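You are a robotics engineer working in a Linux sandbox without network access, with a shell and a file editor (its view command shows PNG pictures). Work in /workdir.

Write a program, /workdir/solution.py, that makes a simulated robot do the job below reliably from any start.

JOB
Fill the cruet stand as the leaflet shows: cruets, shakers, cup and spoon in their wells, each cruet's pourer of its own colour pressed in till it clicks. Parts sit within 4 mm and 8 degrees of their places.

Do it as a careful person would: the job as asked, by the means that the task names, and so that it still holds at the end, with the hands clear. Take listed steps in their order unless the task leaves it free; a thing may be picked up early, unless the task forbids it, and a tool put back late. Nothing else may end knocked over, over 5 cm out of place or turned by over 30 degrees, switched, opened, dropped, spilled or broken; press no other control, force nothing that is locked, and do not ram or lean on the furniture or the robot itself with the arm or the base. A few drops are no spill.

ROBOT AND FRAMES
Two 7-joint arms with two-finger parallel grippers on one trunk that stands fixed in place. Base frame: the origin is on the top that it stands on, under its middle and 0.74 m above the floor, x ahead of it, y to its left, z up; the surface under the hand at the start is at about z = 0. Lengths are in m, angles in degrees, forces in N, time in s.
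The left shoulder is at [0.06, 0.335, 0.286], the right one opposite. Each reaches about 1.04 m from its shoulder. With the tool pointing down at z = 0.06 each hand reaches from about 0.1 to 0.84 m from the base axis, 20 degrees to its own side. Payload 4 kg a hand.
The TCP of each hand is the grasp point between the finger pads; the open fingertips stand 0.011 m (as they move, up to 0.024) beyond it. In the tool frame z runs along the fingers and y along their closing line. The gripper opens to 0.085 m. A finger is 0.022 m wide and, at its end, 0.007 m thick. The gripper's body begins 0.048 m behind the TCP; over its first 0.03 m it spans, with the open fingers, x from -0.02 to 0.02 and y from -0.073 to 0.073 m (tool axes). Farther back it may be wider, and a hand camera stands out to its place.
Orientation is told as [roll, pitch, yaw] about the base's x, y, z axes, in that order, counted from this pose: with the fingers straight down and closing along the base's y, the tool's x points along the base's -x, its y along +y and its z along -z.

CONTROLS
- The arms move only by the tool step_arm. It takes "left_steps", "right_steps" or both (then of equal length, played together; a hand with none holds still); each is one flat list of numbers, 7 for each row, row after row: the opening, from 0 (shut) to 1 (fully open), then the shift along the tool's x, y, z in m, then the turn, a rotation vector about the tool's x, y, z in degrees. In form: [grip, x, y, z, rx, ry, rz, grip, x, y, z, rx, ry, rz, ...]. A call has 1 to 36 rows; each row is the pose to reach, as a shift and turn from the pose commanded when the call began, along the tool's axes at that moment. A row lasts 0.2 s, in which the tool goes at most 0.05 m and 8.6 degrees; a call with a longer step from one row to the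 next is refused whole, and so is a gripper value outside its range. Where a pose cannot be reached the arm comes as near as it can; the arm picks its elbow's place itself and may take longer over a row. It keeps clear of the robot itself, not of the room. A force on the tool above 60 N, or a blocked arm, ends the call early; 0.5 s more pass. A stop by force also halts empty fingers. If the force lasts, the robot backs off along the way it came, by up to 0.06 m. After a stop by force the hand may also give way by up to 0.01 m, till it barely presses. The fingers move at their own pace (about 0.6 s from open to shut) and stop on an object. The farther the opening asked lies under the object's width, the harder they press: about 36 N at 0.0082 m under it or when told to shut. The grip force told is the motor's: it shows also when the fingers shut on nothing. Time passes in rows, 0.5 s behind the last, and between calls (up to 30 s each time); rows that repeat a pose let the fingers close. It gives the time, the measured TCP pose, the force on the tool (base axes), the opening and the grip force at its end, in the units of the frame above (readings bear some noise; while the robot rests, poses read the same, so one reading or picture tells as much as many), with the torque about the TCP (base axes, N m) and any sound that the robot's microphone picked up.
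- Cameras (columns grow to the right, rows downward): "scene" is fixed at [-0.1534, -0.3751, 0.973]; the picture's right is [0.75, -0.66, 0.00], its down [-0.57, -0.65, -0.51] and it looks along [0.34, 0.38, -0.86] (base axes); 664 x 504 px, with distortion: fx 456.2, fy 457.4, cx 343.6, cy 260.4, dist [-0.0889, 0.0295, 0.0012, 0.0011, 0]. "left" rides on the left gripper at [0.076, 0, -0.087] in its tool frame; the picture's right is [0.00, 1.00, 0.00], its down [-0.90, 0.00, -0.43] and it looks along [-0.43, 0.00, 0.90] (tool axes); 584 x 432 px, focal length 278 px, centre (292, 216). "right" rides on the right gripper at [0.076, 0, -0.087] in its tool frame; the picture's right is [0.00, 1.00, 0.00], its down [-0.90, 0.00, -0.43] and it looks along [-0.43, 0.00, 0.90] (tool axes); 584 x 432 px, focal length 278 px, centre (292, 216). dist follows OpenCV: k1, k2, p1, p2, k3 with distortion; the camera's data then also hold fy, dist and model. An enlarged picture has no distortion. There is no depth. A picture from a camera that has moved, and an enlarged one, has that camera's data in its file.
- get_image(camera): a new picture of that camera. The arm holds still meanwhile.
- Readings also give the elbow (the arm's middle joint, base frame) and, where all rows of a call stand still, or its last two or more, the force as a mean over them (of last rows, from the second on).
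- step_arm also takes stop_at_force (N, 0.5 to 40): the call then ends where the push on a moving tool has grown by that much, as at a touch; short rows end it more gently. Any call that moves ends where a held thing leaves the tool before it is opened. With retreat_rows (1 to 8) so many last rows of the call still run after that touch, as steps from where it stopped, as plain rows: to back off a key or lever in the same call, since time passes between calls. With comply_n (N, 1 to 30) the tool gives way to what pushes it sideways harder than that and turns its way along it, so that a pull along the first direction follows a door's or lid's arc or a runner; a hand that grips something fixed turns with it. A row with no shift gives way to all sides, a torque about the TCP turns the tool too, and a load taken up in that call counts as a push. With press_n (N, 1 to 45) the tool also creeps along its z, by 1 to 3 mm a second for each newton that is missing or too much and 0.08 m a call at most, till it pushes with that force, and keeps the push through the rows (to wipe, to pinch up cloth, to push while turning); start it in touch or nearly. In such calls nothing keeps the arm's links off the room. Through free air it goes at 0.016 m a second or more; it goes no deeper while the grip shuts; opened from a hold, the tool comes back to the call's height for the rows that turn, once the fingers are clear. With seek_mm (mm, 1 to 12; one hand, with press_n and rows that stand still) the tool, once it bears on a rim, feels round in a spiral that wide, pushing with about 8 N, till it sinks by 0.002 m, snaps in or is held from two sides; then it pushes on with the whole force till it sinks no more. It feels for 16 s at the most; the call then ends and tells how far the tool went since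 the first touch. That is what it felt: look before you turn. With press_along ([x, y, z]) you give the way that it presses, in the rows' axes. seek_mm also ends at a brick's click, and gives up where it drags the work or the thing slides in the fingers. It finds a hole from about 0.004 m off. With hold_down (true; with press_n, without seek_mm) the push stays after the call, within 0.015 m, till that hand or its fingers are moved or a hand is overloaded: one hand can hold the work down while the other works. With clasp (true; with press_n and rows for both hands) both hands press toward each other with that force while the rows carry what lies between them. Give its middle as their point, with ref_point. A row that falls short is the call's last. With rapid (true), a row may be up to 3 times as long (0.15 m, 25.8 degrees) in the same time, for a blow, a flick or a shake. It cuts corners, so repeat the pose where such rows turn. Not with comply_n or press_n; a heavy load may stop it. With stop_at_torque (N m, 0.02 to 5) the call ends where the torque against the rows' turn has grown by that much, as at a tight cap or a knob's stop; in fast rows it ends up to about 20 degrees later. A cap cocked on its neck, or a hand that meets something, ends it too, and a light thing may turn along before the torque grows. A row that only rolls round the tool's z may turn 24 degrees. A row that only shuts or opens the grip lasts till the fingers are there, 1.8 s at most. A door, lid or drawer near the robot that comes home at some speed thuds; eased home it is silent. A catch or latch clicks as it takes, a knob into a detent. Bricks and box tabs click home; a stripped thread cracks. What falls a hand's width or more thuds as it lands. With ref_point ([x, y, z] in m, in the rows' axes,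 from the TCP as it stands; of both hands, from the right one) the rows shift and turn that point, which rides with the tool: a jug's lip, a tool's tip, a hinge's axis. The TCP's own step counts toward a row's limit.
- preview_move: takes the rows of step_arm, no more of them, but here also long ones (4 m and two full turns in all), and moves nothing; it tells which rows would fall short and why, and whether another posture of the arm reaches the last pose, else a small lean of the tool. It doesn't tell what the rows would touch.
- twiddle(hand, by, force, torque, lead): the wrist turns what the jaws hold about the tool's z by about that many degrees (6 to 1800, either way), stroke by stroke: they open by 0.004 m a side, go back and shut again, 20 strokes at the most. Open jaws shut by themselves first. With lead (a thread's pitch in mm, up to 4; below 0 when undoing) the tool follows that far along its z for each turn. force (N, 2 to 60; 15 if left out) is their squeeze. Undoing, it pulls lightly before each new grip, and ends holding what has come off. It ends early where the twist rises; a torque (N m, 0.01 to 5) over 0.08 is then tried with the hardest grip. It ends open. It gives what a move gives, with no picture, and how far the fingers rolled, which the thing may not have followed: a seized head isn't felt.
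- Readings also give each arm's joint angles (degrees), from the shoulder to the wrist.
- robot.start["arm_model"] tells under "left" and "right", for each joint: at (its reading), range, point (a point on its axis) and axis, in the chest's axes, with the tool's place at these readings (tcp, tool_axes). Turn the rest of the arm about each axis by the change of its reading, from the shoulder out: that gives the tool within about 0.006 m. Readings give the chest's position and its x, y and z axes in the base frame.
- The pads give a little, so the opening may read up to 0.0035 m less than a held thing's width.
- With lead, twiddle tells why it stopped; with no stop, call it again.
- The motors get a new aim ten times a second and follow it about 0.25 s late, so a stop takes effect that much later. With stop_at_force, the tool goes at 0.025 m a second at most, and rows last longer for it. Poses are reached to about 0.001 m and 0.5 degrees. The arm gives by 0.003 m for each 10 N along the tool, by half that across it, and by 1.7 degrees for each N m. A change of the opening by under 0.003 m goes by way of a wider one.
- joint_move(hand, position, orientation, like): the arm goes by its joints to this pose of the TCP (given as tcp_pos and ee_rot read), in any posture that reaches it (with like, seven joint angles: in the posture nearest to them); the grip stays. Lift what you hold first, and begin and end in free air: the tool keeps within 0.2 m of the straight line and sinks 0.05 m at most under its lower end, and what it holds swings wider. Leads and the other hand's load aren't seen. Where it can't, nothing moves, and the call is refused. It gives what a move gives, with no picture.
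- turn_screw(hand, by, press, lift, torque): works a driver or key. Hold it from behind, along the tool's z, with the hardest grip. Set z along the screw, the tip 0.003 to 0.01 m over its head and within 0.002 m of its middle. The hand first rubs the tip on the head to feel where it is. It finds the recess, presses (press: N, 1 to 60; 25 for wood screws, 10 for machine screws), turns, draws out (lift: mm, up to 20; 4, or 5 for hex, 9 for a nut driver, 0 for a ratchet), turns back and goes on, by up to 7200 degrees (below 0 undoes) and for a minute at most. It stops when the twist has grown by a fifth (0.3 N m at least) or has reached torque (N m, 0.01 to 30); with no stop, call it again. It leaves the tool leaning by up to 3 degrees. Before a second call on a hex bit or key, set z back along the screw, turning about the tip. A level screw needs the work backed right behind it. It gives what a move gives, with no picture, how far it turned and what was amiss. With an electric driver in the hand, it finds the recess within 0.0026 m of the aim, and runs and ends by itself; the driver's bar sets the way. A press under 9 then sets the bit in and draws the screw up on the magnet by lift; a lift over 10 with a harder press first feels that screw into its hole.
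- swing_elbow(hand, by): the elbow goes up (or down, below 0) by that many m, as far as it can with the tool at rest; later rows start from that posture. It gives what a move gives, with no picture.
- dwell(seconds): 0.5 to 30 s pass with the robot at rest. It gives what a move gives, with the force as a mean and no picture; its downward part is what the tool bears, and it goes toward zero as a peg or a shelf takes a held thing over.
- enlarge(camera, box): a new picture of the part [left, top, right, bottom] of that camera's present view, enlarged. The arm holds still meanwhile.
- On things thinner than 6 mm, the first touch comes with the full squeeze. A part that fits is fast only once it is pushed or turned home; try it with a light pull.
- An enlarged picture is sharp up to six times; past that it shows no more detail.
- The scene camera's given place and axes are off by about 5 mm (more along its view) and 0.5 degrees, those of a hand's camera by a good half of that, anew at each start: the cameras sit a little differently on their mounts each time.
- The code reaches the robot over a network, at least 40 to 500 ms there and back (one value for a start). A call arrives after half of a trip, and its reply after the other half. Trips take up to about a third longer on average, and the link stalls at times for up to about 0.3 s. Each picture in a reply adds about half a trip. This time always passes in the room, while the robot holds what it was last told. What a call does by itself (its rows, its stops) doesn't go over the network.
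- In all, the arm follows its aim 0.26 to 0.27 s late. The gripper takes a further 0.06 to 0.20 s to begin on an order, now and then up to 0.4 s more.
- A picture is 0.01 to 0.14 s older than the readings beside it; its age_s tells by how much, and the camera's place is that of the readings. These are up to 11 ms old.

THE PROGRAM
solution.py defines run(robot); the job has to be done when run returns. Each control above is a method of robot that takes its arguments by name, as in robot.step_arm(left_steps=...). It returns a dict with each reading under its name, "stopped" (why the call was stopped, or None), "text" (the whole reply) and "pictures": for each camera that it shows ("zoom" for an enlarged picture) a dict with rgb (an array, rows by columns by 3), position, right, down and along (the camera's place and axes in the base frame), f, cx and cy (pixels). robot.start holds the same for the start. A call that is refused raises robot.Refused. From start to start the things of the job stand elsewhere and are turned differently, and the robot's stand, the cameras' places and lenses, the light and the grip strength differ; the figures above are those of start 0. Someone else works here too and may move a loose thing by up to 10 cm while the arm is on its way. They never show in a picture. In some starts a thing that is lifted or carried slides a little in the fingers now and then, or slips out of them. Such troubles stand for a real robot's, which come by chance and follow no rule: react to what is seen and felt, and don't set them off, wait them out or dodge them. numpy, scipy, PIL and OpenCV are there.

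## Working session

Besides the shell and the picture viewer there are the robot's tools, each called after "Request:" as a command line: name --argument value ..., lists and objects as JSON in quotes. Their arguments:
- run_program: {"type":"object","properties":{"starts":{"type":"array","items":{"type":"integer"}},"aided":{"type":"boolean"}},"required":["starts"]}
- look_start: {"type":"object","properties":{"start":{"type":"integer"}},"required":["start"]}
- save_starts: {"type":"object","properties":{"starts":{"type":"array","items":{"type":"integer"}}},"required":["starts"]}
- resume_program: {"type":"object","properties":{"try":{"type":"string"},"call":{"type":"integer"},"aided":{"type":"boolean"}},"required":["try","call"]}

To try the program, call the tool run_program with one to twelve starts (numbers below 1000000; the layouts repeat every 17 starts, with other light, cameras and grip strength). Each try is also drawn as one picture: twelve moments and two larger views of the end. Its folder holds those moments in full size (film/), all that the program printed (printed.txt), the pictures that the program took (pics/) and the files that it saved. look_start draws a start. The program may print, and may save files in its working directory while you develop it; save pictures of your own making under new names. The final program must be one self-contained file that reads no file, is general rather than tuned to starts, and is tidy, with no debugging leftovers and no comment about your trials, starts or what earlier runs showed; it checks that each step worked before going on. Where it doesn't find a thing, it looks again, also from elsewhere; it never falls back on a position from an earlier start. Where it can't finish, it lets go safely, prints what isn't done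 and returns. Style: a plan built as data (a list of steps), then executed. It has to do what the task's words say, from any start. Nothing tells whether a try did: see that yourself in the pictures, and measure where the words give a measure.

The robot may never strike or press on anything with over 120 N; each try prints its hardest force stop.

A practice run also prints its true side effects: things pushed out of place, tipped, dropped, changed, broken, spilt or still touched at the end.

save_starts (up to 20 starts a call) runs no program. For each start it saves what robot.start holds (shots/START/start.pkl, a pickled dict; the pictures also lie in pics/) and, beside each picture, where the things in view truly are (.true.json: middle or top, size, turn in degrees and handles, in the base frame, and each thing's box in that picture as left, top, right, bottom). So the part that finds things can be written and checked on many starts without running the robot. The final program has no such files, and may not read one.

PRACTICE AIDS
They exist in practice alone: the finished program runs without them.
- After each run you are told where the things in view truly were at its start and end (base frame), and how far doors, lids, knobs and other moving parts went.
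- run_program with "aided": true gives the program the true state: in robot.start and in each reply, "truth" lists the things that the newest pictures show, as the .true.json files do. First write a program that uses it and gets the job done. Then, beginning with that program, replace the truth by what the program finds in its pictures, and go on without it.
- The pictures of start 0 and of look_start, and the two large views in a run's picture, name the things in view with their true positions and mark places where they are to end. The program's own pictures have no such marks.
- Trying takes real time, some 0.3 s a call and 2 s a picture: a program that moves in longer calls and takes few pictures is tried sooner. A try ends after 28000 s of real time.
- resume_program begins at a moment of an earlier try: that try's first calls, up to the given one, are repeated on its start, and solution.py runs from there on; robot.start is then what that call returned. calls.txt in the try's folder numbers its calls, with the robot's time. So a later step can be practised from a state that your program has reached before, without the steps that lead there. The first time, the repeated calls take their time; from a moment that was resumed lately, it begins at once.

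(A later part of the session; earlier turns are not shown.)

View /workdir/tmp/a.png

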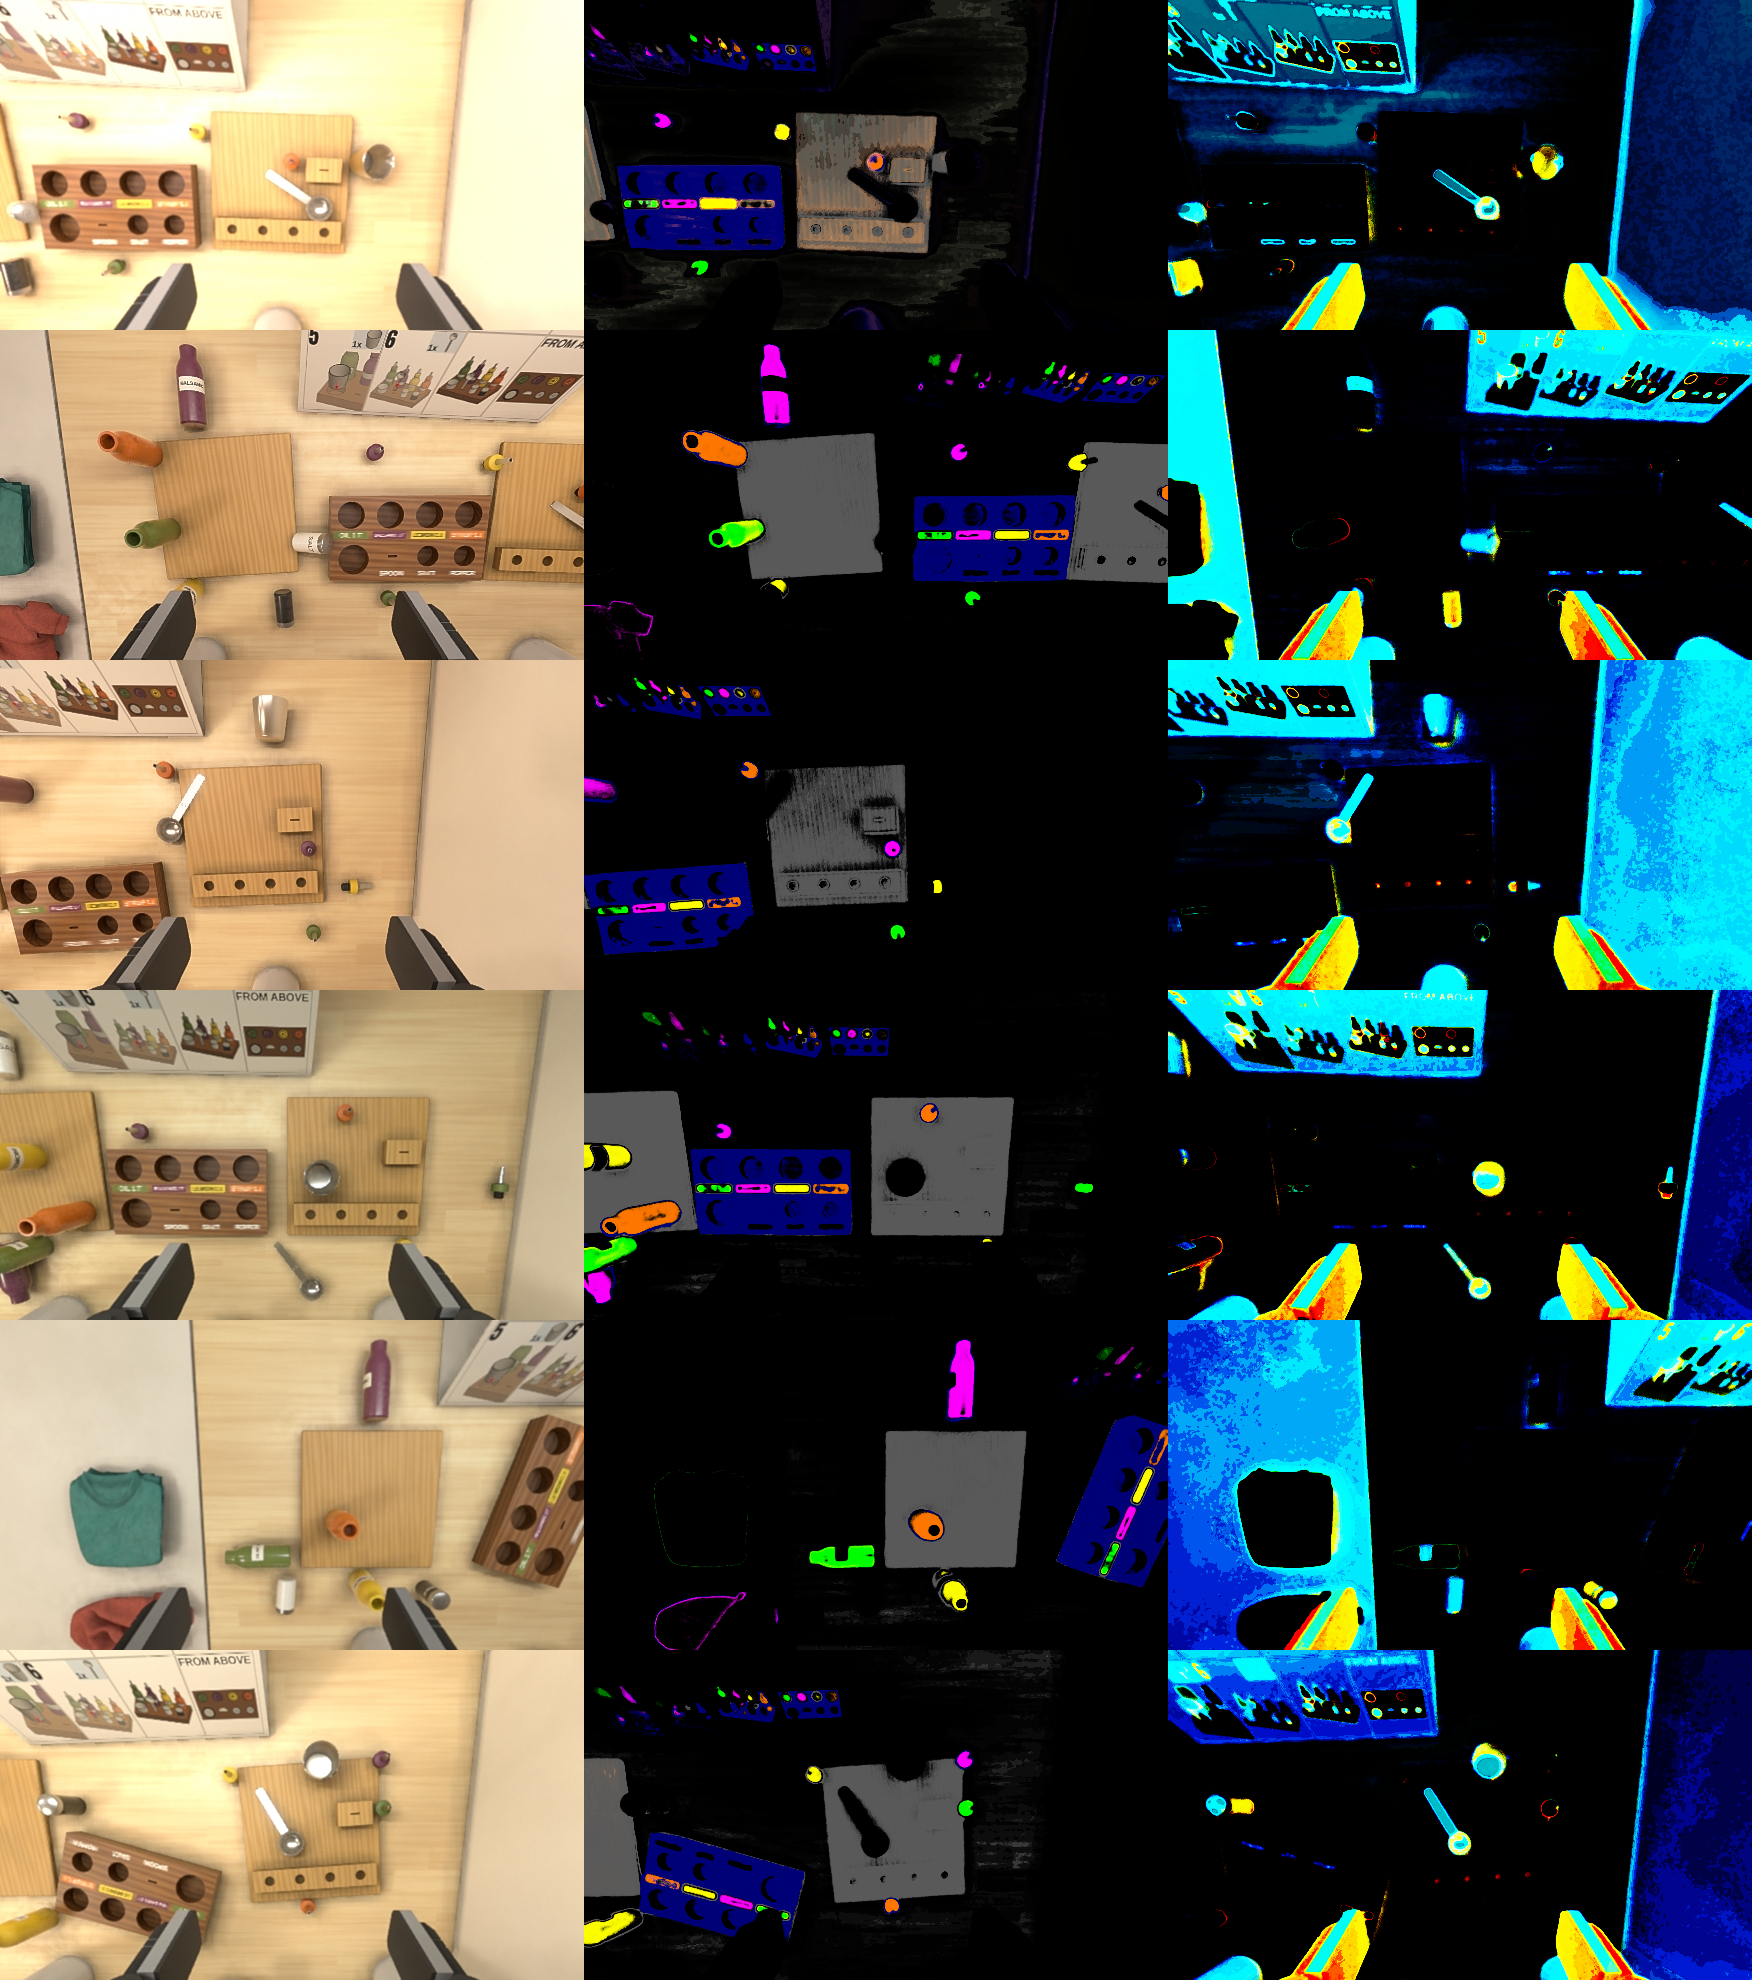

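```bash
cd /workdir && ls && ls dev && cat dev/p1_base.py dev/p2_shapes.py
```

```text
data.py
dev
dv.py
mont.py
pics
runs
shots
solution.py
start0
survey.py
t1.py
t10.py
t11.py
t12.py
t13.py
t14.py
t2.py
t3.py
t4.py
t5.py
t6.py
t7.py
t8.py
t9.py
tmp
base0.py
collect1.py
kin0.py
p1_base.py
p2_shapes.py
p3_arm.py
p4_vision.py
p5_find.py
phys1_body.py
scratch_head.py
"""Fill the cruet stand as its leaflet shows."""
import itertools

import cv2
import numpy as np
from scipy import ndimage
from scipy.spatial import ConvexHull
from scipy.spatial.transform import Rotation

MM = 0.001
EX, EY, EZ = np.eye(3)


# ---------------------------------------------------------------- poses

def norm(v):
    return np.linalg.norm(v, axis=-1)


def unit(v):
    v = np.asarray(v, float)
    return v / (norm(v)[..., None] + 1e-12)


def turn(axis, degrees):
    """Rotation matrices about one axis, for one angle or an array of them."""
    k = np.cross(np.eye(3), unit(axis))
    a = np.radians(degrees)[..., None, None]
    return np.eye(3) + np.sin(a) * k + (1 - np.cos(a)) * (k @ k)


def from_vector(v):
    return Rotation.from_rotvec(v).as_matrix()


def to_vector(rotation):
    return Rotation.from_matrix(rotation).as_rotvec()


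def angle(a, b):
    return np.degrees(np.arccos(np.clip(np.sum(unit(a) * unit(b), -1), -1, 1)))


def wrap(degrees):
    return (degrees + 180) % 360 - 180


def frame(position=(0, 0, 0), rotation=np.eye(3)):
    """4 x 4 poses; both arguments may be arrays of many."""
    position, rotation = np.asarray(position, float), np.asarray(rotation, float)
    pose = np.zeros(np.broadcast_shapes(position.shape[:-1], rotation.shape[:-2]) + (4, 4))
    pose[..., :3, :3], pose[..., :3, 3], pose[..., 3, 3] = rotation, position, 1
    return pose


def flat(x, y, yaw=0.0, z=0.0):
    return frame(np.stack(np.broadcast_arrays(x, y, z), -1), turn(EZ, yaw))


def heading(pose):
    return np.degrees(np.arctan2(pose[..., 1, 0], pose[..., 0, 0]))


def inverse(pose):
    back = np.swapaxes(pose[..., :3, :3], -1, -2)
    return frame(-(back @ pose[..., :3, 3:])[..., 0], back)


def carry(pose, points):
    """Points (n x 3) of a frame, in the frame that holds it; for one pose or many."""
    return points @ np.swapaxes(pose[..., :3, :3], -1, -2) + pose[..., None, :3, 3]


def local(pose, points):
    return (points - pose[:3, 3]) @ pose[:3, :3]


def shifted(pose, shift):
    return frame(pose[..., :3, 3] + shift, pose[..., :3, :3])


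def between(a, b, share):
    """Poses on the straight way from a to b."""
    share = np.asarray(share, float)[:, None]
    spin = to_vector(b[:3, :3] @ a[:3, :3].T)
    return frame(a[:3, 3] + share * (b[:3, 3] - a[:3, 3]), from_vector(share * spin) @ a[:3, :3])


def apart(a, b):
    """Distance and angle between two poses."""
    return norm(a[:3, 3] - b[:3, 3]), np.degrees(norm(to_vector(a[:3, :3].T @ b[:3, :3])))


def grid(*axes):
    return np.stack(np.meshgrid(*axes, indexing="ij"), -1).reshape(-1, len(axes))



# ---------------------------------------------------------------- shapes (given in mm)
# An outline is an array (n, 3, 3): for each point its place, its tangent and its outward side.
# A patch is an array (n, 2, 3): points of a surface and their normals.

def ring(count):
    return turn(EZ, np.arange(count) * 360 / count) @ EX


def circle(x, y, z, radius, side=1):
    out = ring(int(np.clip(1.6 * radius, 8, 40)))
    return np.stack([(out * radius + [x, y, z]) * MM, np.cross(EZ, out), side * out], 1)


def line(a, b, out, spacing=8):
    a, b = np.array(a, float), np.array(b, float)
    count = max(2, round(norm(b - a) / spacing))
    places = a + (b - a) * ((np.arange(count) + 0.5) / count)[:, None]
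    return np.stack(np.broadcast_arrays(places * MM, unit(b - a), np.array(out, float)), 1)


def rectangle(x0, x1, y0, y1, z, spacing=8):
    return np.vstack([line((x0, y0, z), (x1, y0, z), -EY, spacing), line((x0, y1, z), (x1, y1, z), EY, spacing),
                      line((x0, y0, z), (x0, y1, z), -EX, spacing), line((x1, y0, z), (x1, y1, z), EX, spacing)])


def patch(places, normals):
    return np.stack(np.broadcast_arrays(np.asarray(places) * MM, np.asarray(normals, float)), 1)


def disc(z, radius):
    return patch(np.vstack([ring(3) * radius * 0.3, ring(9) * radius * 0.8]) + EZ * z, EZ)


def moved(pose, marks):
    """An outline or a patch of a frame, in the frame that holds it."""
    marks = marks @ pose[:3, :3].T
    marks[:, 0] += pose[:3, 3]
    return marks


def beyond(*gaps):
    """Signed distance to a box or cylinder, from the gaps along its own axes."""
    outside = np.sqrt(sum(np.maximum(g, 0) ** 2 for g in gaps))
    return outside + np.minimum(np.maximum.reduce(gaps), 0)


class Shape:
    """A solid, known by its signed distance, points on its skin, and its edges."""

    def __init__(self, skin, edges):
        self.skin, self.edges = skin, edges
        self.centre = (skin.min(0) + skin.max(0)) / 2
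        self.reach = norm(skin - self.centre).max()

    def contains(self, p):
        return self.distance(p) < -0.3 * MM

    def outline(self, eye):
        return self.edges


class Blocks(Shape):
    """Boxes (x0, x1, y0, y1, z0, z1) with upright holes (x, y, radius, floor) in the last one's top."""

    def __init__(self, boxes, holes=(), edges=()):
        top = boxes[-1][5]
        spans = np.reshape(boxes, (-1, 3, 2)) * MM
        self.middles, self.halves = spans.mean(2), (spans[..., 1] - spans[..., 0]) / 2
        self.holes = np.reshape(holes, (-1, 4)) * MM
        super().__init__(np.vstack([grid(*span) for span in spans]), np.vstack(
            [rectangle(*box[:4], box[5]) for box in boxes] + [circle(x, y, top, r, -1) for x, y, r, _ in holes]
            + list(edges)))

    def distance(self, p):
        gap = np.minimum.reduce([beyond(*np.moveaxis(np.abs(p - m) - h, -1, 0))
                                 for m, h in zip(self.middles, self.halves)])
        inside = gap < 0
        if inside.any() and len(self.holes):
            p = p[inside][:, None]
            room = np.minimum(self.holes[:, 2] - norm(p[..., :2] - self.holes[:, :2]), p[..., 2] - self.holes[:, 3])
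            gap[inside] = np.maximum(gap[inside], room.max(1))
        return gap


class Easel(Shape):
    """A sheet that leans back on a prop; its face is towards -y."""

    def __init__(self, half_width, half_depth, ridge, height):
        feet = [(x, y, 0) for x in (-half_width, half_width) for y in (-half_depth, half_depth)]
        tops = [(x, ridge, height) for x in (-half_width, half_width)]
        super().__init__(np.array(feet + tops) * MM, np.vstack(
            [line(feet[0], feet[2], -EY), line(feet[0], tops[0], -EX), line(feet[2], tops[1], EX)]))
        self.planes = ConvexHull(self.skin).equations
        self.face = patch([np.add((x, -half_depth, 0), np.array([0, ridge + half_depth, height]) * up)
                           for x in np.linspace(15 - half_width, half_width - 15, 14) for up in (0.03, 0.2, 0.4)],
                          unit([0, -height, ridge + half_depth]))

    def distance(self, p):
        return (p @ self.planes[:, :3].T + self.planes[:, 3]).max(-1)


class Round(Shape):
    """A turned shape: a profile of (height, radius) and its sharp rims (height, radius, side)."""

    def __init__(self, profile, rims):
        self.z, self.r = np.transpose(profile) * MM
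        self.height = self.z[-1] - self.z[0]
        self.levels = np.arange(self.z[0] + MM, self.z[-1], self.height / 26)
        heights = np.union1d(self.z, self.levels[2::5])
        skin = ring(12) * self.radius(heights)[:, None, None] + EZ * heights[:, None, None]
        super().__init__(skin.reshape(-1, 3), np.vstack([circle(0, 0, *rim) for rim in rims]))

    def radius(self, z):
        return np.interp(z, self.z, self.r, left=0, right=0)

    def slope(self, z):
        return (np.interp(z + 0.3 * MM, self.z, self.r) - np.interp(z - 0.3 * MM, self.z, self.r)) / (0.6 * MM)

    def band(self, *heights):
        """The patch all round at these heights."""
        return np.vstack([patch(ring(8) * self.radius(z * MM) / MM + EZ * z, unit(ring(8) - EZ * self.slope(z * MM)))
                          for z in heights])

    def distance(self, p):
        rho, z = np.hypot(p[..., 0], p[..., 1]), p[..., 2]
        return np.minimum.reduce([
            beyond(rho - np.interp(z, [z0, z1], [r0, r1]), np.maximum(z0 - z, z - z1))
            for z0, z1, r0, r1 in zip(self.z, self.z[1:], self.r, self.r[1:]) if z1 - z0 > MM])

    def contains(self, p):
        return np.hypot(p[..., 0], p[..., 1]) < self.radius(p[..., 2]) - 0.15 * MM

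    def outline(self, eye):
        z = self.levels[::int(np.clip(0.9 / (norm(unit(eye)[:2]) + 1e-6), 1, 6))]
        r, slope = self.radius(z), self.slope(z)
        cosine = (r + slope * (eye[2] - z)) / (norm(eye[:2]) + 1e-9)
        z, r, slope, cosine = (np.tile(v[np.abs(cosine) < 0.97], 2) for v in (z, r, slope, cosine))
        a = np.arctan2(eye[1], eye[0]) + np.arccos(cosine) * np.repeat([1, -1], len(z) // 2)
        out = np.stack([np.cos(a), np.sin(a), 0 * a], 1)
        places = out * r[:, None] + EZ * z[:, None]
        normals = unit(out - EZ * slope[:, None])
        return np.vstack([np.stack([places, unit(np.cross(normals, eye - places)), normals], 1), self.edges])


class Spoon(Shape):
    """The handle runs along z from its tip; the bowl opens towards -y."""

    def __init__(self):
        self.bowl = Round([(-16.5, 8), (-13, 14), (-7, 19.5), (0, 22.5)], [(0, 22.5, 1)])
        self.seat = frame(np.array([0, -1.5, 110.5]) * MM, turn(EX, 90))
        self.handle = Blocks([(-7, 7, -1, 1, 0, 88)])
        spine = [(0, 0, z) for z in range(6, 88, 8)]
        self.face = np.vstack([patch(spine, -EY), patch(spine[::2], EY), moved(self.seat, disc(0, 21)),
                               moved(self.seat, self.bowl.band(-15))])
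        super().__init__(
            np.vstack([grid([-7, 7], [-1, 1], np.linspace(0, 88, 9)) * MM, carry(self.seat, self.bowl.skin[::2])]),
            np.vstack([line((-7, -1, 3), (-7, -1, 87), -EX, 3.5), line((7, -1, 3), (7, -1, 87), EX, 3.5),
                       line((-5, -1, 0), (5, -1, 0), -EZ, 2)]))

    def distance(self, p):
        return np.minimum(self.handle.distance(p), self.bowl.distance(local(self.seat, p)))

    def contains(self, p):
        return (self.handle.distance(p) < -0.8 * MM) | self.bowl.contains(local(self.seat, p))

    def outline(self, eye):
        return np.vstack([self.edges, moved(self.seat, self.bowl.outline(local(self.seat, eye)))])


STAND_TOP, WELL_FLOOR = 38, 14
WELLS = {"oil cruet": (-100.5, 42, 23), "balsamic cruet": (-33.5, 42, 23), "lemon cruet": (33.5, 42, 23),
         "syrup cruet": (100.5, 42, 23), "salt shaker": (36, -30, 18.5), "pepper shaker": (100, -30, 18.5),
         "cup": (-94, -36, 26.6)}
SLOT = (-26, -30)
STAND = Blocks([(-135, 135, -75, 75, 0, STAND_TOP)], [(*well, WELL_FLOOR) for well in WELLS.values()],
               [rectangle(SLOT[0] - 8, SLOT[0] + 8, SLOT[1] - 2, SLOT[1] + 2, STAND_TOP, 4)])
BOARD = Blocks([(-125, 125, -125, 125, 0, 12)])
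DRYING_BOARD = Blocks([(-125, 125, -125, 125, 0, 12), (45, 105, 10, 50, 12, 36), (-112, 112, -100, -58, 12, 36)],
                      [(x, -79, 8.7, 12) for x in (-81.5, -27.2, 27.2, 81.5)])
LEAFLET = Easel(210, 96.5, 35, 265)
CRUET = Round([(0, 19), (3, 22), (79, 22), (88, 20.3), (98, 15.7), (104, 13.1), (118, 13.1)],
              [(118, 13.0, 1), (118, 8.6, -1), (0, 19, 1), (3, 22, 1)])
POURER = Round([(0, 5.3), (3, 7.7), (13.99, 7.7), (14, 13.5), (26, 13.1), (28, 11), (30, 4.8), (58, 3)],
               [(14, 13.5, 1), (26, 13.1, 1), (58, 3, 1), (0, 5.3, 1)])
SHAKER = Round([(0, 15.3), (2, 17.4), (65, 17.5), (67.5, 14), (69, 7)], [(2, 17.4, 1), (55, 17.5, 1), (65, 17.5, 1)])
CUP = Round([(0, 21.3), (2, 23.4), (56, 28.8)], [(56, 28.6, 1), (1, 22.6, 1)])
SPOON = Spoon()
```

```bash
cd /workdir && cat dev/p3_arm.py dev/p4_vision.py
```

```text
# ---------------------------------------------------------------- the robot's own body
# A capsule is a row of two end points and a radius.

HANDS = ("left", "right")
DOWN = np.diag([-1.0, 1.0, -1.0])
FULL_OPENING = 85 * MM
TRUNK = np.array([(0, 0, 10, 0, 0, 40, 52), (50, -12, 102, -95, -12, 102, 24), (50, 12, 102, -95, 12, 102, 24),
                  (0, 0, 110, -190, 0, 800, 20)]) * MM


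def other(hand):
    return HANDS[hand == "left"]


def fingertip(width):
    """How far the fingertips stand beyond the TCP at this opening."""
    return np.sqrt((57.15 * MM) ** 2 - (width / 2 - 6 * MM) ** 2) - 33.15 * MM


def finger_capsules(width):
    h, t = width / 2 / MM, fingertip(width) / MM
    bend_y, bend_z = np.interp(h, [0, 42.5], [56, 62]), np.interp(h, [0, 42.5], [-60, -88])
    one = np.array(
        [(x, h + 3.5, t - 3, x, h + 3.5, t - 36, 3.5) for x in (-8, 0, 8)]
        + [(x, h + 7, t - 14, x, h + 9, t - 38, 6) for x in (-5.5, 5.5)]
        + [(x, h + 9, t - 45, x, 13, -72, 8) for x in (-11, 11)]
        + [(0, h + 12, t - 44, 0, h + 22, t - 50, 11), (0, h + 22, t - 50, 0, bend_y, bend_z, 11),
           (0, bend_y, bend_z, 0, 31, -88, 11)])
    return np.vstack([one, one * [1, -1, 1, 1, -1, 1, 1]]) * MM


PALM = np.array([(0, -24, -68, 0, 24, -68, 21), (0, -24, -88, 0, 24, -88, 23), (0, 0, -120, 0, 0, -150, 42),
                 (-41, 0, -92, -41, 0, -105, 20)]) * MM
CAMERA_BODY = np.array([(81, 0, -97, 50, 0, -120, 22), (56, -28, -150, 56, 28, -150, 27)]) * MM


def placed(pose, capsules):
    return np.hstack([carry(pose, capsules[:, :3]), carry(pose, capsules[:, 3:6]), capsules[:, 6:]])


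def beads(capsules):
    """Spheres (rows of a centre and a radius) that fill capsules."""
    rows = []
    for capsule in capsules:
        a, b, radius = capsule[:3], capsule[3:6], capsule[6]
        count = int(np.ceil(norm(b - a) / max(radius, 7 * MM))) + 1
        rows.append(np.column_stack([np.linspace(a, b, count), np.full(count, radius)]))
    return np.vstack(rows)


def hand_beads(width):
    return beads(np.vstack([finger_capsules(width), PALM, CAMERA_BODY]))


class Kinematics:
    """One arm's joints; every method takes many postures at once."""
    LINK_RADII = np.array([52, 56, 50, 46]) * MM

    def __init__(self, start, hand):
        model = start["arm_model"][hand]
        chest = frame(start["chest position"], np.transpose(start["chest axes"]))
        self.rest, self.limits = np.array(model["at"]), np.array(model["range"])
        self.points = carry(chest, np.array(model["point"]))
        self.axes = unit(model["axis"]) @ chest[:3, :3].T
        self.tool = chest @ frame(model["tcp"], np.transpose(model["tool_axes"]))
        points, axes, self.upright = self.forward(np.zeros(7))
        self.signs = np.sign(axes @ (EY + EZ))
        self.shoulder = np.append(points[0, :2], points[1, 2])
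        self.upper, self.fore, self.hand = np.diff([*points[1::2, 2], self.upright[2, 3]])

    def forward(self, q):
        """Points on the joints' axes, these axes, and the tool's pose."""
        spin, shift, points, axes = np.eye(3), np.zeros(q.shape[:-1] + (3,)), [], []
        for i in range(7):
            points.append(spin @ self.points[i] + shift)
            spin = spin @ turn(self.axes[i], q[..., i] - self.rest[i])
            axes.append(spin @ self.axes[i])
            shift = points[-1] - spin @ self.points[i]
        return np.stack(points, -2), np.stack(axes, -2), frame(shift, spin) @ self.tool

    def skeleton(self, q):
        """Foot, shoulder, elbow, wrist and flange, and the tool's pose."""
        points, _, tool = self.forward(q)
        fixed = np.broadcast_to([self.shoulder * [1, 1, 0], self.shoulder], q.shape[:-1] + (2, 3))
        flange = carry(tool, np.array([[0, 0, -0.16]]))
        return np.concatenate([fixed, points[..., 3:6:2, :], flange], -2), tool

    def capsules(self, q):
        joints = self.skeleton(q)[0]
        return np.column_stack([joints[:-1], joints[1:], self.LINK_RADII])

    def follow(self, q, goal, rounds=3):
        """The postures that the arm slides into on its way from q to nearby tool poses."""
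        for _ in range(rounds):
            points, axes, tool = self.forward(q)
            rates = np.concatenate([np.cross(axes, tool[..., None, :3, 3] - points), axes], -1)
            error = np.concatenate([goal[..., :3, 3] - tool[..., :3, 3],
                                    np.cross(tool[..., :3, :3], goal[..., :3, :3], axis=-2).sum(-1) / 2], -1)
            pull = np.linalg.solve(np.swapaxes(rates, -1, -2) @ rates + 1e-5 * np.eye(6), error[..., None])
            q = q + np.degrees(rates @ pull)[..., 0]
        return q

    def slack(self, q):
        """Degrees left to the nearest joint limit."""
        return np.minimum(q - self.limits[:, 0], self.limits[:, 1] - q).min(-1)

    def may_reach(self, goal):
        span = norm(goal[..., :3, 3] - self.hand * goal[..., :3, 2] - self.shoulder)
        return (span > 0.25) & (span < self.upper + self.fore - 0.012)

    def postures(self, goal, swings=np.arange(-75, 76, 15)):
        """All postures for one tool pose, with the elbow swung by these angles from the top."""
        if not self.may_reach(goal):
            return np.zeros((0, 7))
        wrist = goal[:3, 3] - self.hand * goal[:3, 2] - self.shoulder
        span, along = norm(wrist), unit(wrist)
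        foot = (self.upper ** 2 - self.fore ** 2 + span ** 2) / (2 * span)
        top = unit(EZ - along[2] * along) * np.sqrt(self.upper ** 2 - foot ** 2)
        elbow = foot * along + turn(along, swings) @ top

        def aim(direction, side):
            return (np.degrees(np.arctan2(side * direction[:, 1], side * direction[:, 0])),
                    side * angle(direction, EZ))

        found = []
        for shoulder_side, wrist_side in itertools.product((1, -1), repeat=2):
            q1, q2 = aim(elbow, shoulder_side)
            spin = turn(EZ, q1) @ turn(EY, q2)
            q3, q4 = aim(np.einsum("nji,nj->ni", spin, wrist - elbow), 1)
            left = np.swapaxes(spin @ turn(EZ, q3) @ turn(EY, q4), 1, 2) @ goal[:3, :3] @ self.upright[:3, :3].T
            q5, q6 = aim(left[:, :, 2], wrist_side)
            q7 = aim(left[:, 2] * [-1, 1, 1], wrist_side)[0]
            found.append(np.stack([q1, q2, q3, q4, q5, q6, q7], 1) * self.signs)
        q = np.vstack(found)
        q = self.follow(q[self.slack(q) > 0], goal)
        return q[(self.slack(q) > 3) & (norm(self.forward(q)[2][:, :3, 3] - goal[:3, 3]) < MM)]


# ---------------------------------------------------------------- pictures

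class Thing:
    """A shape with patches of known tone (the first is the most telling) and, once found, a pose."""

    def __init__(self, name, shape, paint, pose=None):
        self.name, self.shape, self.paint, self.pose = name, shape, paint, pose

    def at(self, pose):
        return Thing(self.name, self.shape, self.paint, pose)

    @property
    def centre(self):
        return carry(self.pose, self.shape.centre[None])[0]

    @property
    def skin(self):
        return carry(self.pose, self.shape.skin)

    def distance(self, points):
        return self.shape.distance(local(self.pose, points))


# A tone is a band of colours from dark to bright, each as log(red / green), log(green / blue) and
# log(green) less those of the stand's wood, and the band's spread in the first two.
TONES = {
    "table": ((-0.12, 0.01, 0.0), (-0.24, -0.15, 0.95), 0.015, 0.035),
    "bamboo": ((-0.05, 0.19, -0.3), (-0.11, 0.04, 0.65), 0.012, 0.04),
    "walnut": ((0.07, 0.16, -0.8), (-0.05, -0.1, 0.35), 0.015, 0.06),
    "green": ((-0.36, 0.24, -0.45), (-0.36, 0.1, 0.4), 0.04, 0.1),
    "purple": ((0.12, -0.48, -0.9), (0.02, -0.4, 0.2), 0.06, 0.08),
    "yellow": ((-0.12, 0.72, 0.0), (-0.16, 0.52, 0.85), 0.025, 0.15),
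    "orange": ((0.28, 0.44, -0.35), (0.17, 0.12, 0.4), 0.03, 0.11),
    "steel": ((-0.17, -0.12, -0.5), (-0.37, -0.38, 1.1), 0.015, 0.07),
    "white": ((-0.22, -0.17, 0.25), (-0.33, -0.31, 1.0), 0.015, 0.04),
    "black": ((-0.17, -0.08, -1.1), (-0.2, -0.1, -0.1), 0.02, 0.15),
}
BACKGROUND = {"table": 2.0, "bamboo": 1.0, "walnut": 1.0}
TONE_CELL, TONE_LOW, TONE_CELLS = np.array([0.0125, 0.025, 0.08]), np.array([-0.3, -0.4, 2.9]), (104, 88, 36)


def colour(rgb):
    logs = np.log(rgb + 8)
    return np.stack([logs[..., 0] - logs[..., 1], logs[..., 1] - logs[..., 2], logs[..., 1]], -1)


def tone_cells(rgb):
    cells = ((colour(rgb) - TONE_LOW) / TONE_CELL).astype(int)
    return np.ravel_multi_index(np.moveaxis(cells, -1, 0), TONE_CELLS, mode="clip")


class Lens:
    """A hand camera: where it sits on its gripper, how far its focal length is off, and how it shows colours."""

    def __init__(self, picture, tool):
        axes = np.transpose([picture["right"], picture["down"], picture["along"]])
        self.mount = inverse(tool) @ frame(picture["position"], Rotation.from_matrix(axes).as_matrix())
        self.stretch = 1.0
        self.palette = {}

    def balance(self, wood, doubt=1.0):
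        """Tabulate how likely each colour is each tone, given the colour that the stand's wood has here."""
        random, counts = np.random.default_rng(0), {}
        for name, (dark, bright, red_spread, blue_spread) in TONES.items():
            share, (red, blue, light) = random.random((60000, 1)), random.normal(size=(3, 60000)) * doubt
            blue *= blue_spread
            band = wood + dark + share * np.subtract(bright, dark)
            red, blue, green = (band + np.column_stack([red * red_spread + 0.3 * blue, blue, 0.06 * light])).T
            rgb = np.clip(np.exp(np.column_stack([green + red, green, green - blue])) - 8, 0, 255)
            cells = np.bincount(tone_cells(rgb), minlength=np.prod(TONE_CELLS)).reshape(TONE_CELLS)
            counts[name] = ndimage.gaussian_filter(cells.astype(np.float32), 0.8).ravel()
        for name, count in counts.items():
            rivals = sum(counts[rival] * weight for rival, weight in BACKGROUND.items() if rival != name)
            self.palette[name] = count / (count + rivals + 0.3)


def sample(image, pixels):
    pixels = np.nan_to_num(pixels).astype(np.float32)
    values = cv2.remap(image, pixels.reshape(len(pixels), -1, 2), None, cv2.INTER_LINEAR, borderMode=cv2.BORDER_REPLICATE)
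    return values.reshape(pixels.shape[:-1] + image.shape[2:])


class View:
    """One picture of a hand camera, with the robot's own body masked out."""
    CONTRAST = np.array([[0.2, 0.3, 0.1], [1.0, -1.0, 0.0], [0.0, 0.8, -0.8]], np.float32)
    AROUND = unit([p for p in grid(*[(-1, 0, 1)] * 3) if p.any()])

    def __init__(self, picture, lens, tool, body):
        self.lens, self.tool, self.focal = lens, tool, picture["f"]
        self.middle = np.array([picture["cx"], picture["cy"]]) - 0.5
        self.rgb = cv2.GaussianBlur(np.asarray(picture["rgb"], np.float32), (0, 0), 0.8)
        self.features = self.rgb @ self.CONTRAST.T * np.float32(150 / np.percentile(self.rgb[..., 1], 75))
        self.body, self.cells = body, tone_cells(self.rgb)
        self.mask()

    def mask(self):
        self.open = np.zeros(self.rgb.shape[:2], np.uint8)
        self.open[3:-3, 3:-3] = 1
        for capsule in self.body:
            self.paint_over(self.open, np.linspace(capsule[:3], capsule[3:6], 6)[:, None] + self.AROUND * capsule[6] * 1.08)
        self.open = cv2.erode(self.open, np.ones((5, 5), np.uint8))

    def paint_over(self, mask, points):
        points = points[local(self.pose, points)[..., 2] > 0.02]
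        if len(points) > 2:
            cv2.fillConvexPoly(mask, cv2.convexHull(np.rint(self.project(points)).astype(np.int32)), 0)

    @property
    def pose(self):
        return self.tool @ self.lens.mount

    @property
    def f(self):
        return self.focal * self.lens.stretch

    def tone(self, name):
        return self.lens.palette[name][self.cells]

    def cell_at(self, points):
        return tone_cells(sample(self.rgb, self.project(points)))

    def project(self, points):
        seen = local(self.pose, points)
        return self.middle + self.f * seen[..., :2] / np.maximum(seen[..., 2:], 1e-3)

    def sees(self, points, things=()):
        """Which points lie in the open part of the picture with none of the things before them."""
        if not len(points):
            return np.zeros(0, bool)
        free = sample(self.open, self.project(points)) > 0
        rays = unit(self.pose[:3, 3] - points)
        for thing in things:
            offset = thing.centre - points
            middle = np.sum(offset * rays, 1)
            half = np.sqrt(np.maximum(thing.shape.reach ** 2 - norm(offset) ** 2 + middle ** 2, 0))
            test = free & (half > 0) & (middle + half > 2 * MM)
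            if test.any():
                steps = np.geomspace(np.maximum(middle - half, 1.5 * MM)[test], (middle + half)[test], 24, axis=1)
                probes = points[test, None] + steps[..., None] * rays[test, None]
                free[test] = ~thing.shape.contains(local(thing.pose, probes)).any(1)
        return free

    def outline(self, thing, others=()):
        """The thing's edges that show here: places, pixels, outward directions and pixels per metre."""
        edges = moved(thing.pose, thing.shape.outline(local(thing.pose, self.pose[:3, 3])))
        edges = edges[self.sees(edges[:, 0], [thing, *others])]
        pixels = self.project(edges[:, 0])
        along, outward = (self.project(edges[:, 0] + 1e-4 * edges[:, i]) - pixels for i in (1, 2))
        normals = unit(along[:, ::-1] * [1, -1])
        normals *= np.where(np.sum(normals * outward, 1) < 0, -1, 1)[:, None]
        return edges[:, 0], pixels, normals, self.f / local(self.pose, edges[:, 0])[:, 2]

    def edge_near(self, pixels, normals, reach):
        """How far along each normal the best edge lies (pixels), and how clear it is (0 to 1)."""
        steps = np.linspace(-1.2, 1.2, 19)
        middles = pixels[:, None] + (steps * reach[:, None])[..., None] * normals[:, None]
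        half = (np.maximum(reach * 0.1, 0.9)[:, None] * normals)[:, None]
        strength = norm(sample(self.features, middles + half) - sample(self.features, middles - half))
        before, here, after = strength[:, :-2], strength[:, 1:-1], strength[:, 2:]
        worth = (here >= before) * (here >= after) * here / (here + 12) * np.exp(-steps[1:-1] ** 2)
        best = worth.argmax(1)
        before, here, after, worth = (v[np.arange(len(best)), best] for v in (before, here, after, worth))
        between_steps = np.clip((after - before) / (4 * here - 2 * before - 2 * after + 1e-6), -0.5, 0.5)
        return (steps[best + 1] + between_steps * (steps[1] - steps[0])) * reach, (worth > 0) * here / (here + 8)


def fit(thing, views, freedom, reaches, others=(), lens=None):
    """Move a thing till its edges meet those in the pictures.

    freedom holds one shift and turn (base axes, about the thing's centre) in each column, as large as
    is likely. The edges are sought within each of the reaches in turn. A given lens is adjusted too.
    """
    thing = thing.at(thing.pose)
    lens_freedom = np.array([4 * MM] * 3 + [0.01] * 3 + [0.01]) if lens else np.zeros(0)
    gone = np.zeros(freedom.shape[1] + len(lens_freedom))
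    for reach in reaches:
        rates, misses, weights, scales = [], [], [], []
        for view in views:
            places, pixels, normals, density = view.outline(thing, others)
            if not len(places):
                continue
            span = np.maximum(reach * density, 1.5)
            miss, clear = view.edge_near(pixels, normals, span)
            radial = np.sum(normals * (pixels - view.middle), 1)
            slope = np.column_stack([normals, -radial / view.f]) * density[:, None]
            pull = slope @ view.pose[:3, :3].T
            rate = np.hstack([pull, np.cross(places - thing.centre, pull)]) @ freedom
            if lens:
                own = np.column_stack([-slope, -np.cross(local(view.pose, places), slope), radial])
                rate = np.hstack([rate, own * lens_freedom * (view.lens is lens)])
            rates.append(rate), misses.append(miss), scales.append(0.3 * span)
            weights.append(clear / (1.0 + (0.3 * span) ** 2))
        if not rates:
            break
        rates, misses, weights, scales = map(np.concatenate, (rates, misses, weights, scales))
        step = np.zeros(len(gone))
        for softness in (3, 1.5, 1, 1):
            trust = weights / (1 + ((misses - rates @ step) / (softness * scales)) ** 2) ** 2
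            step = np.linalg.solve((rates.T * trust) @ rates + np.eye(len(gone)), (rates.T * trust) @ misses - gone)
        gone += step
        twist = freedom @ step[:freedom.shape[1]]
        thing.pose = frame(thing.centre + twist[:3], from_vector(twist[3:])) @ shifted(thing.pose, -thing.centre)
        if lens:
            change = step[freedom.shape[1]:] * lens_freedom
            lens.mount = lens.mount @ frame(change[:3], from_vector(change[3:6]))
            lens.stretch *= 1 + change[6]
    return thing.pose


def leeway(shift, lift, tilt, yaw):
    """A freedom for fit: sideways and upward in mm, tilting and turning in degrees."""
    return np.diag([shift * MM, shift * MM, lift * MM, *np.radians([tilt, tilt, yaw])])
```

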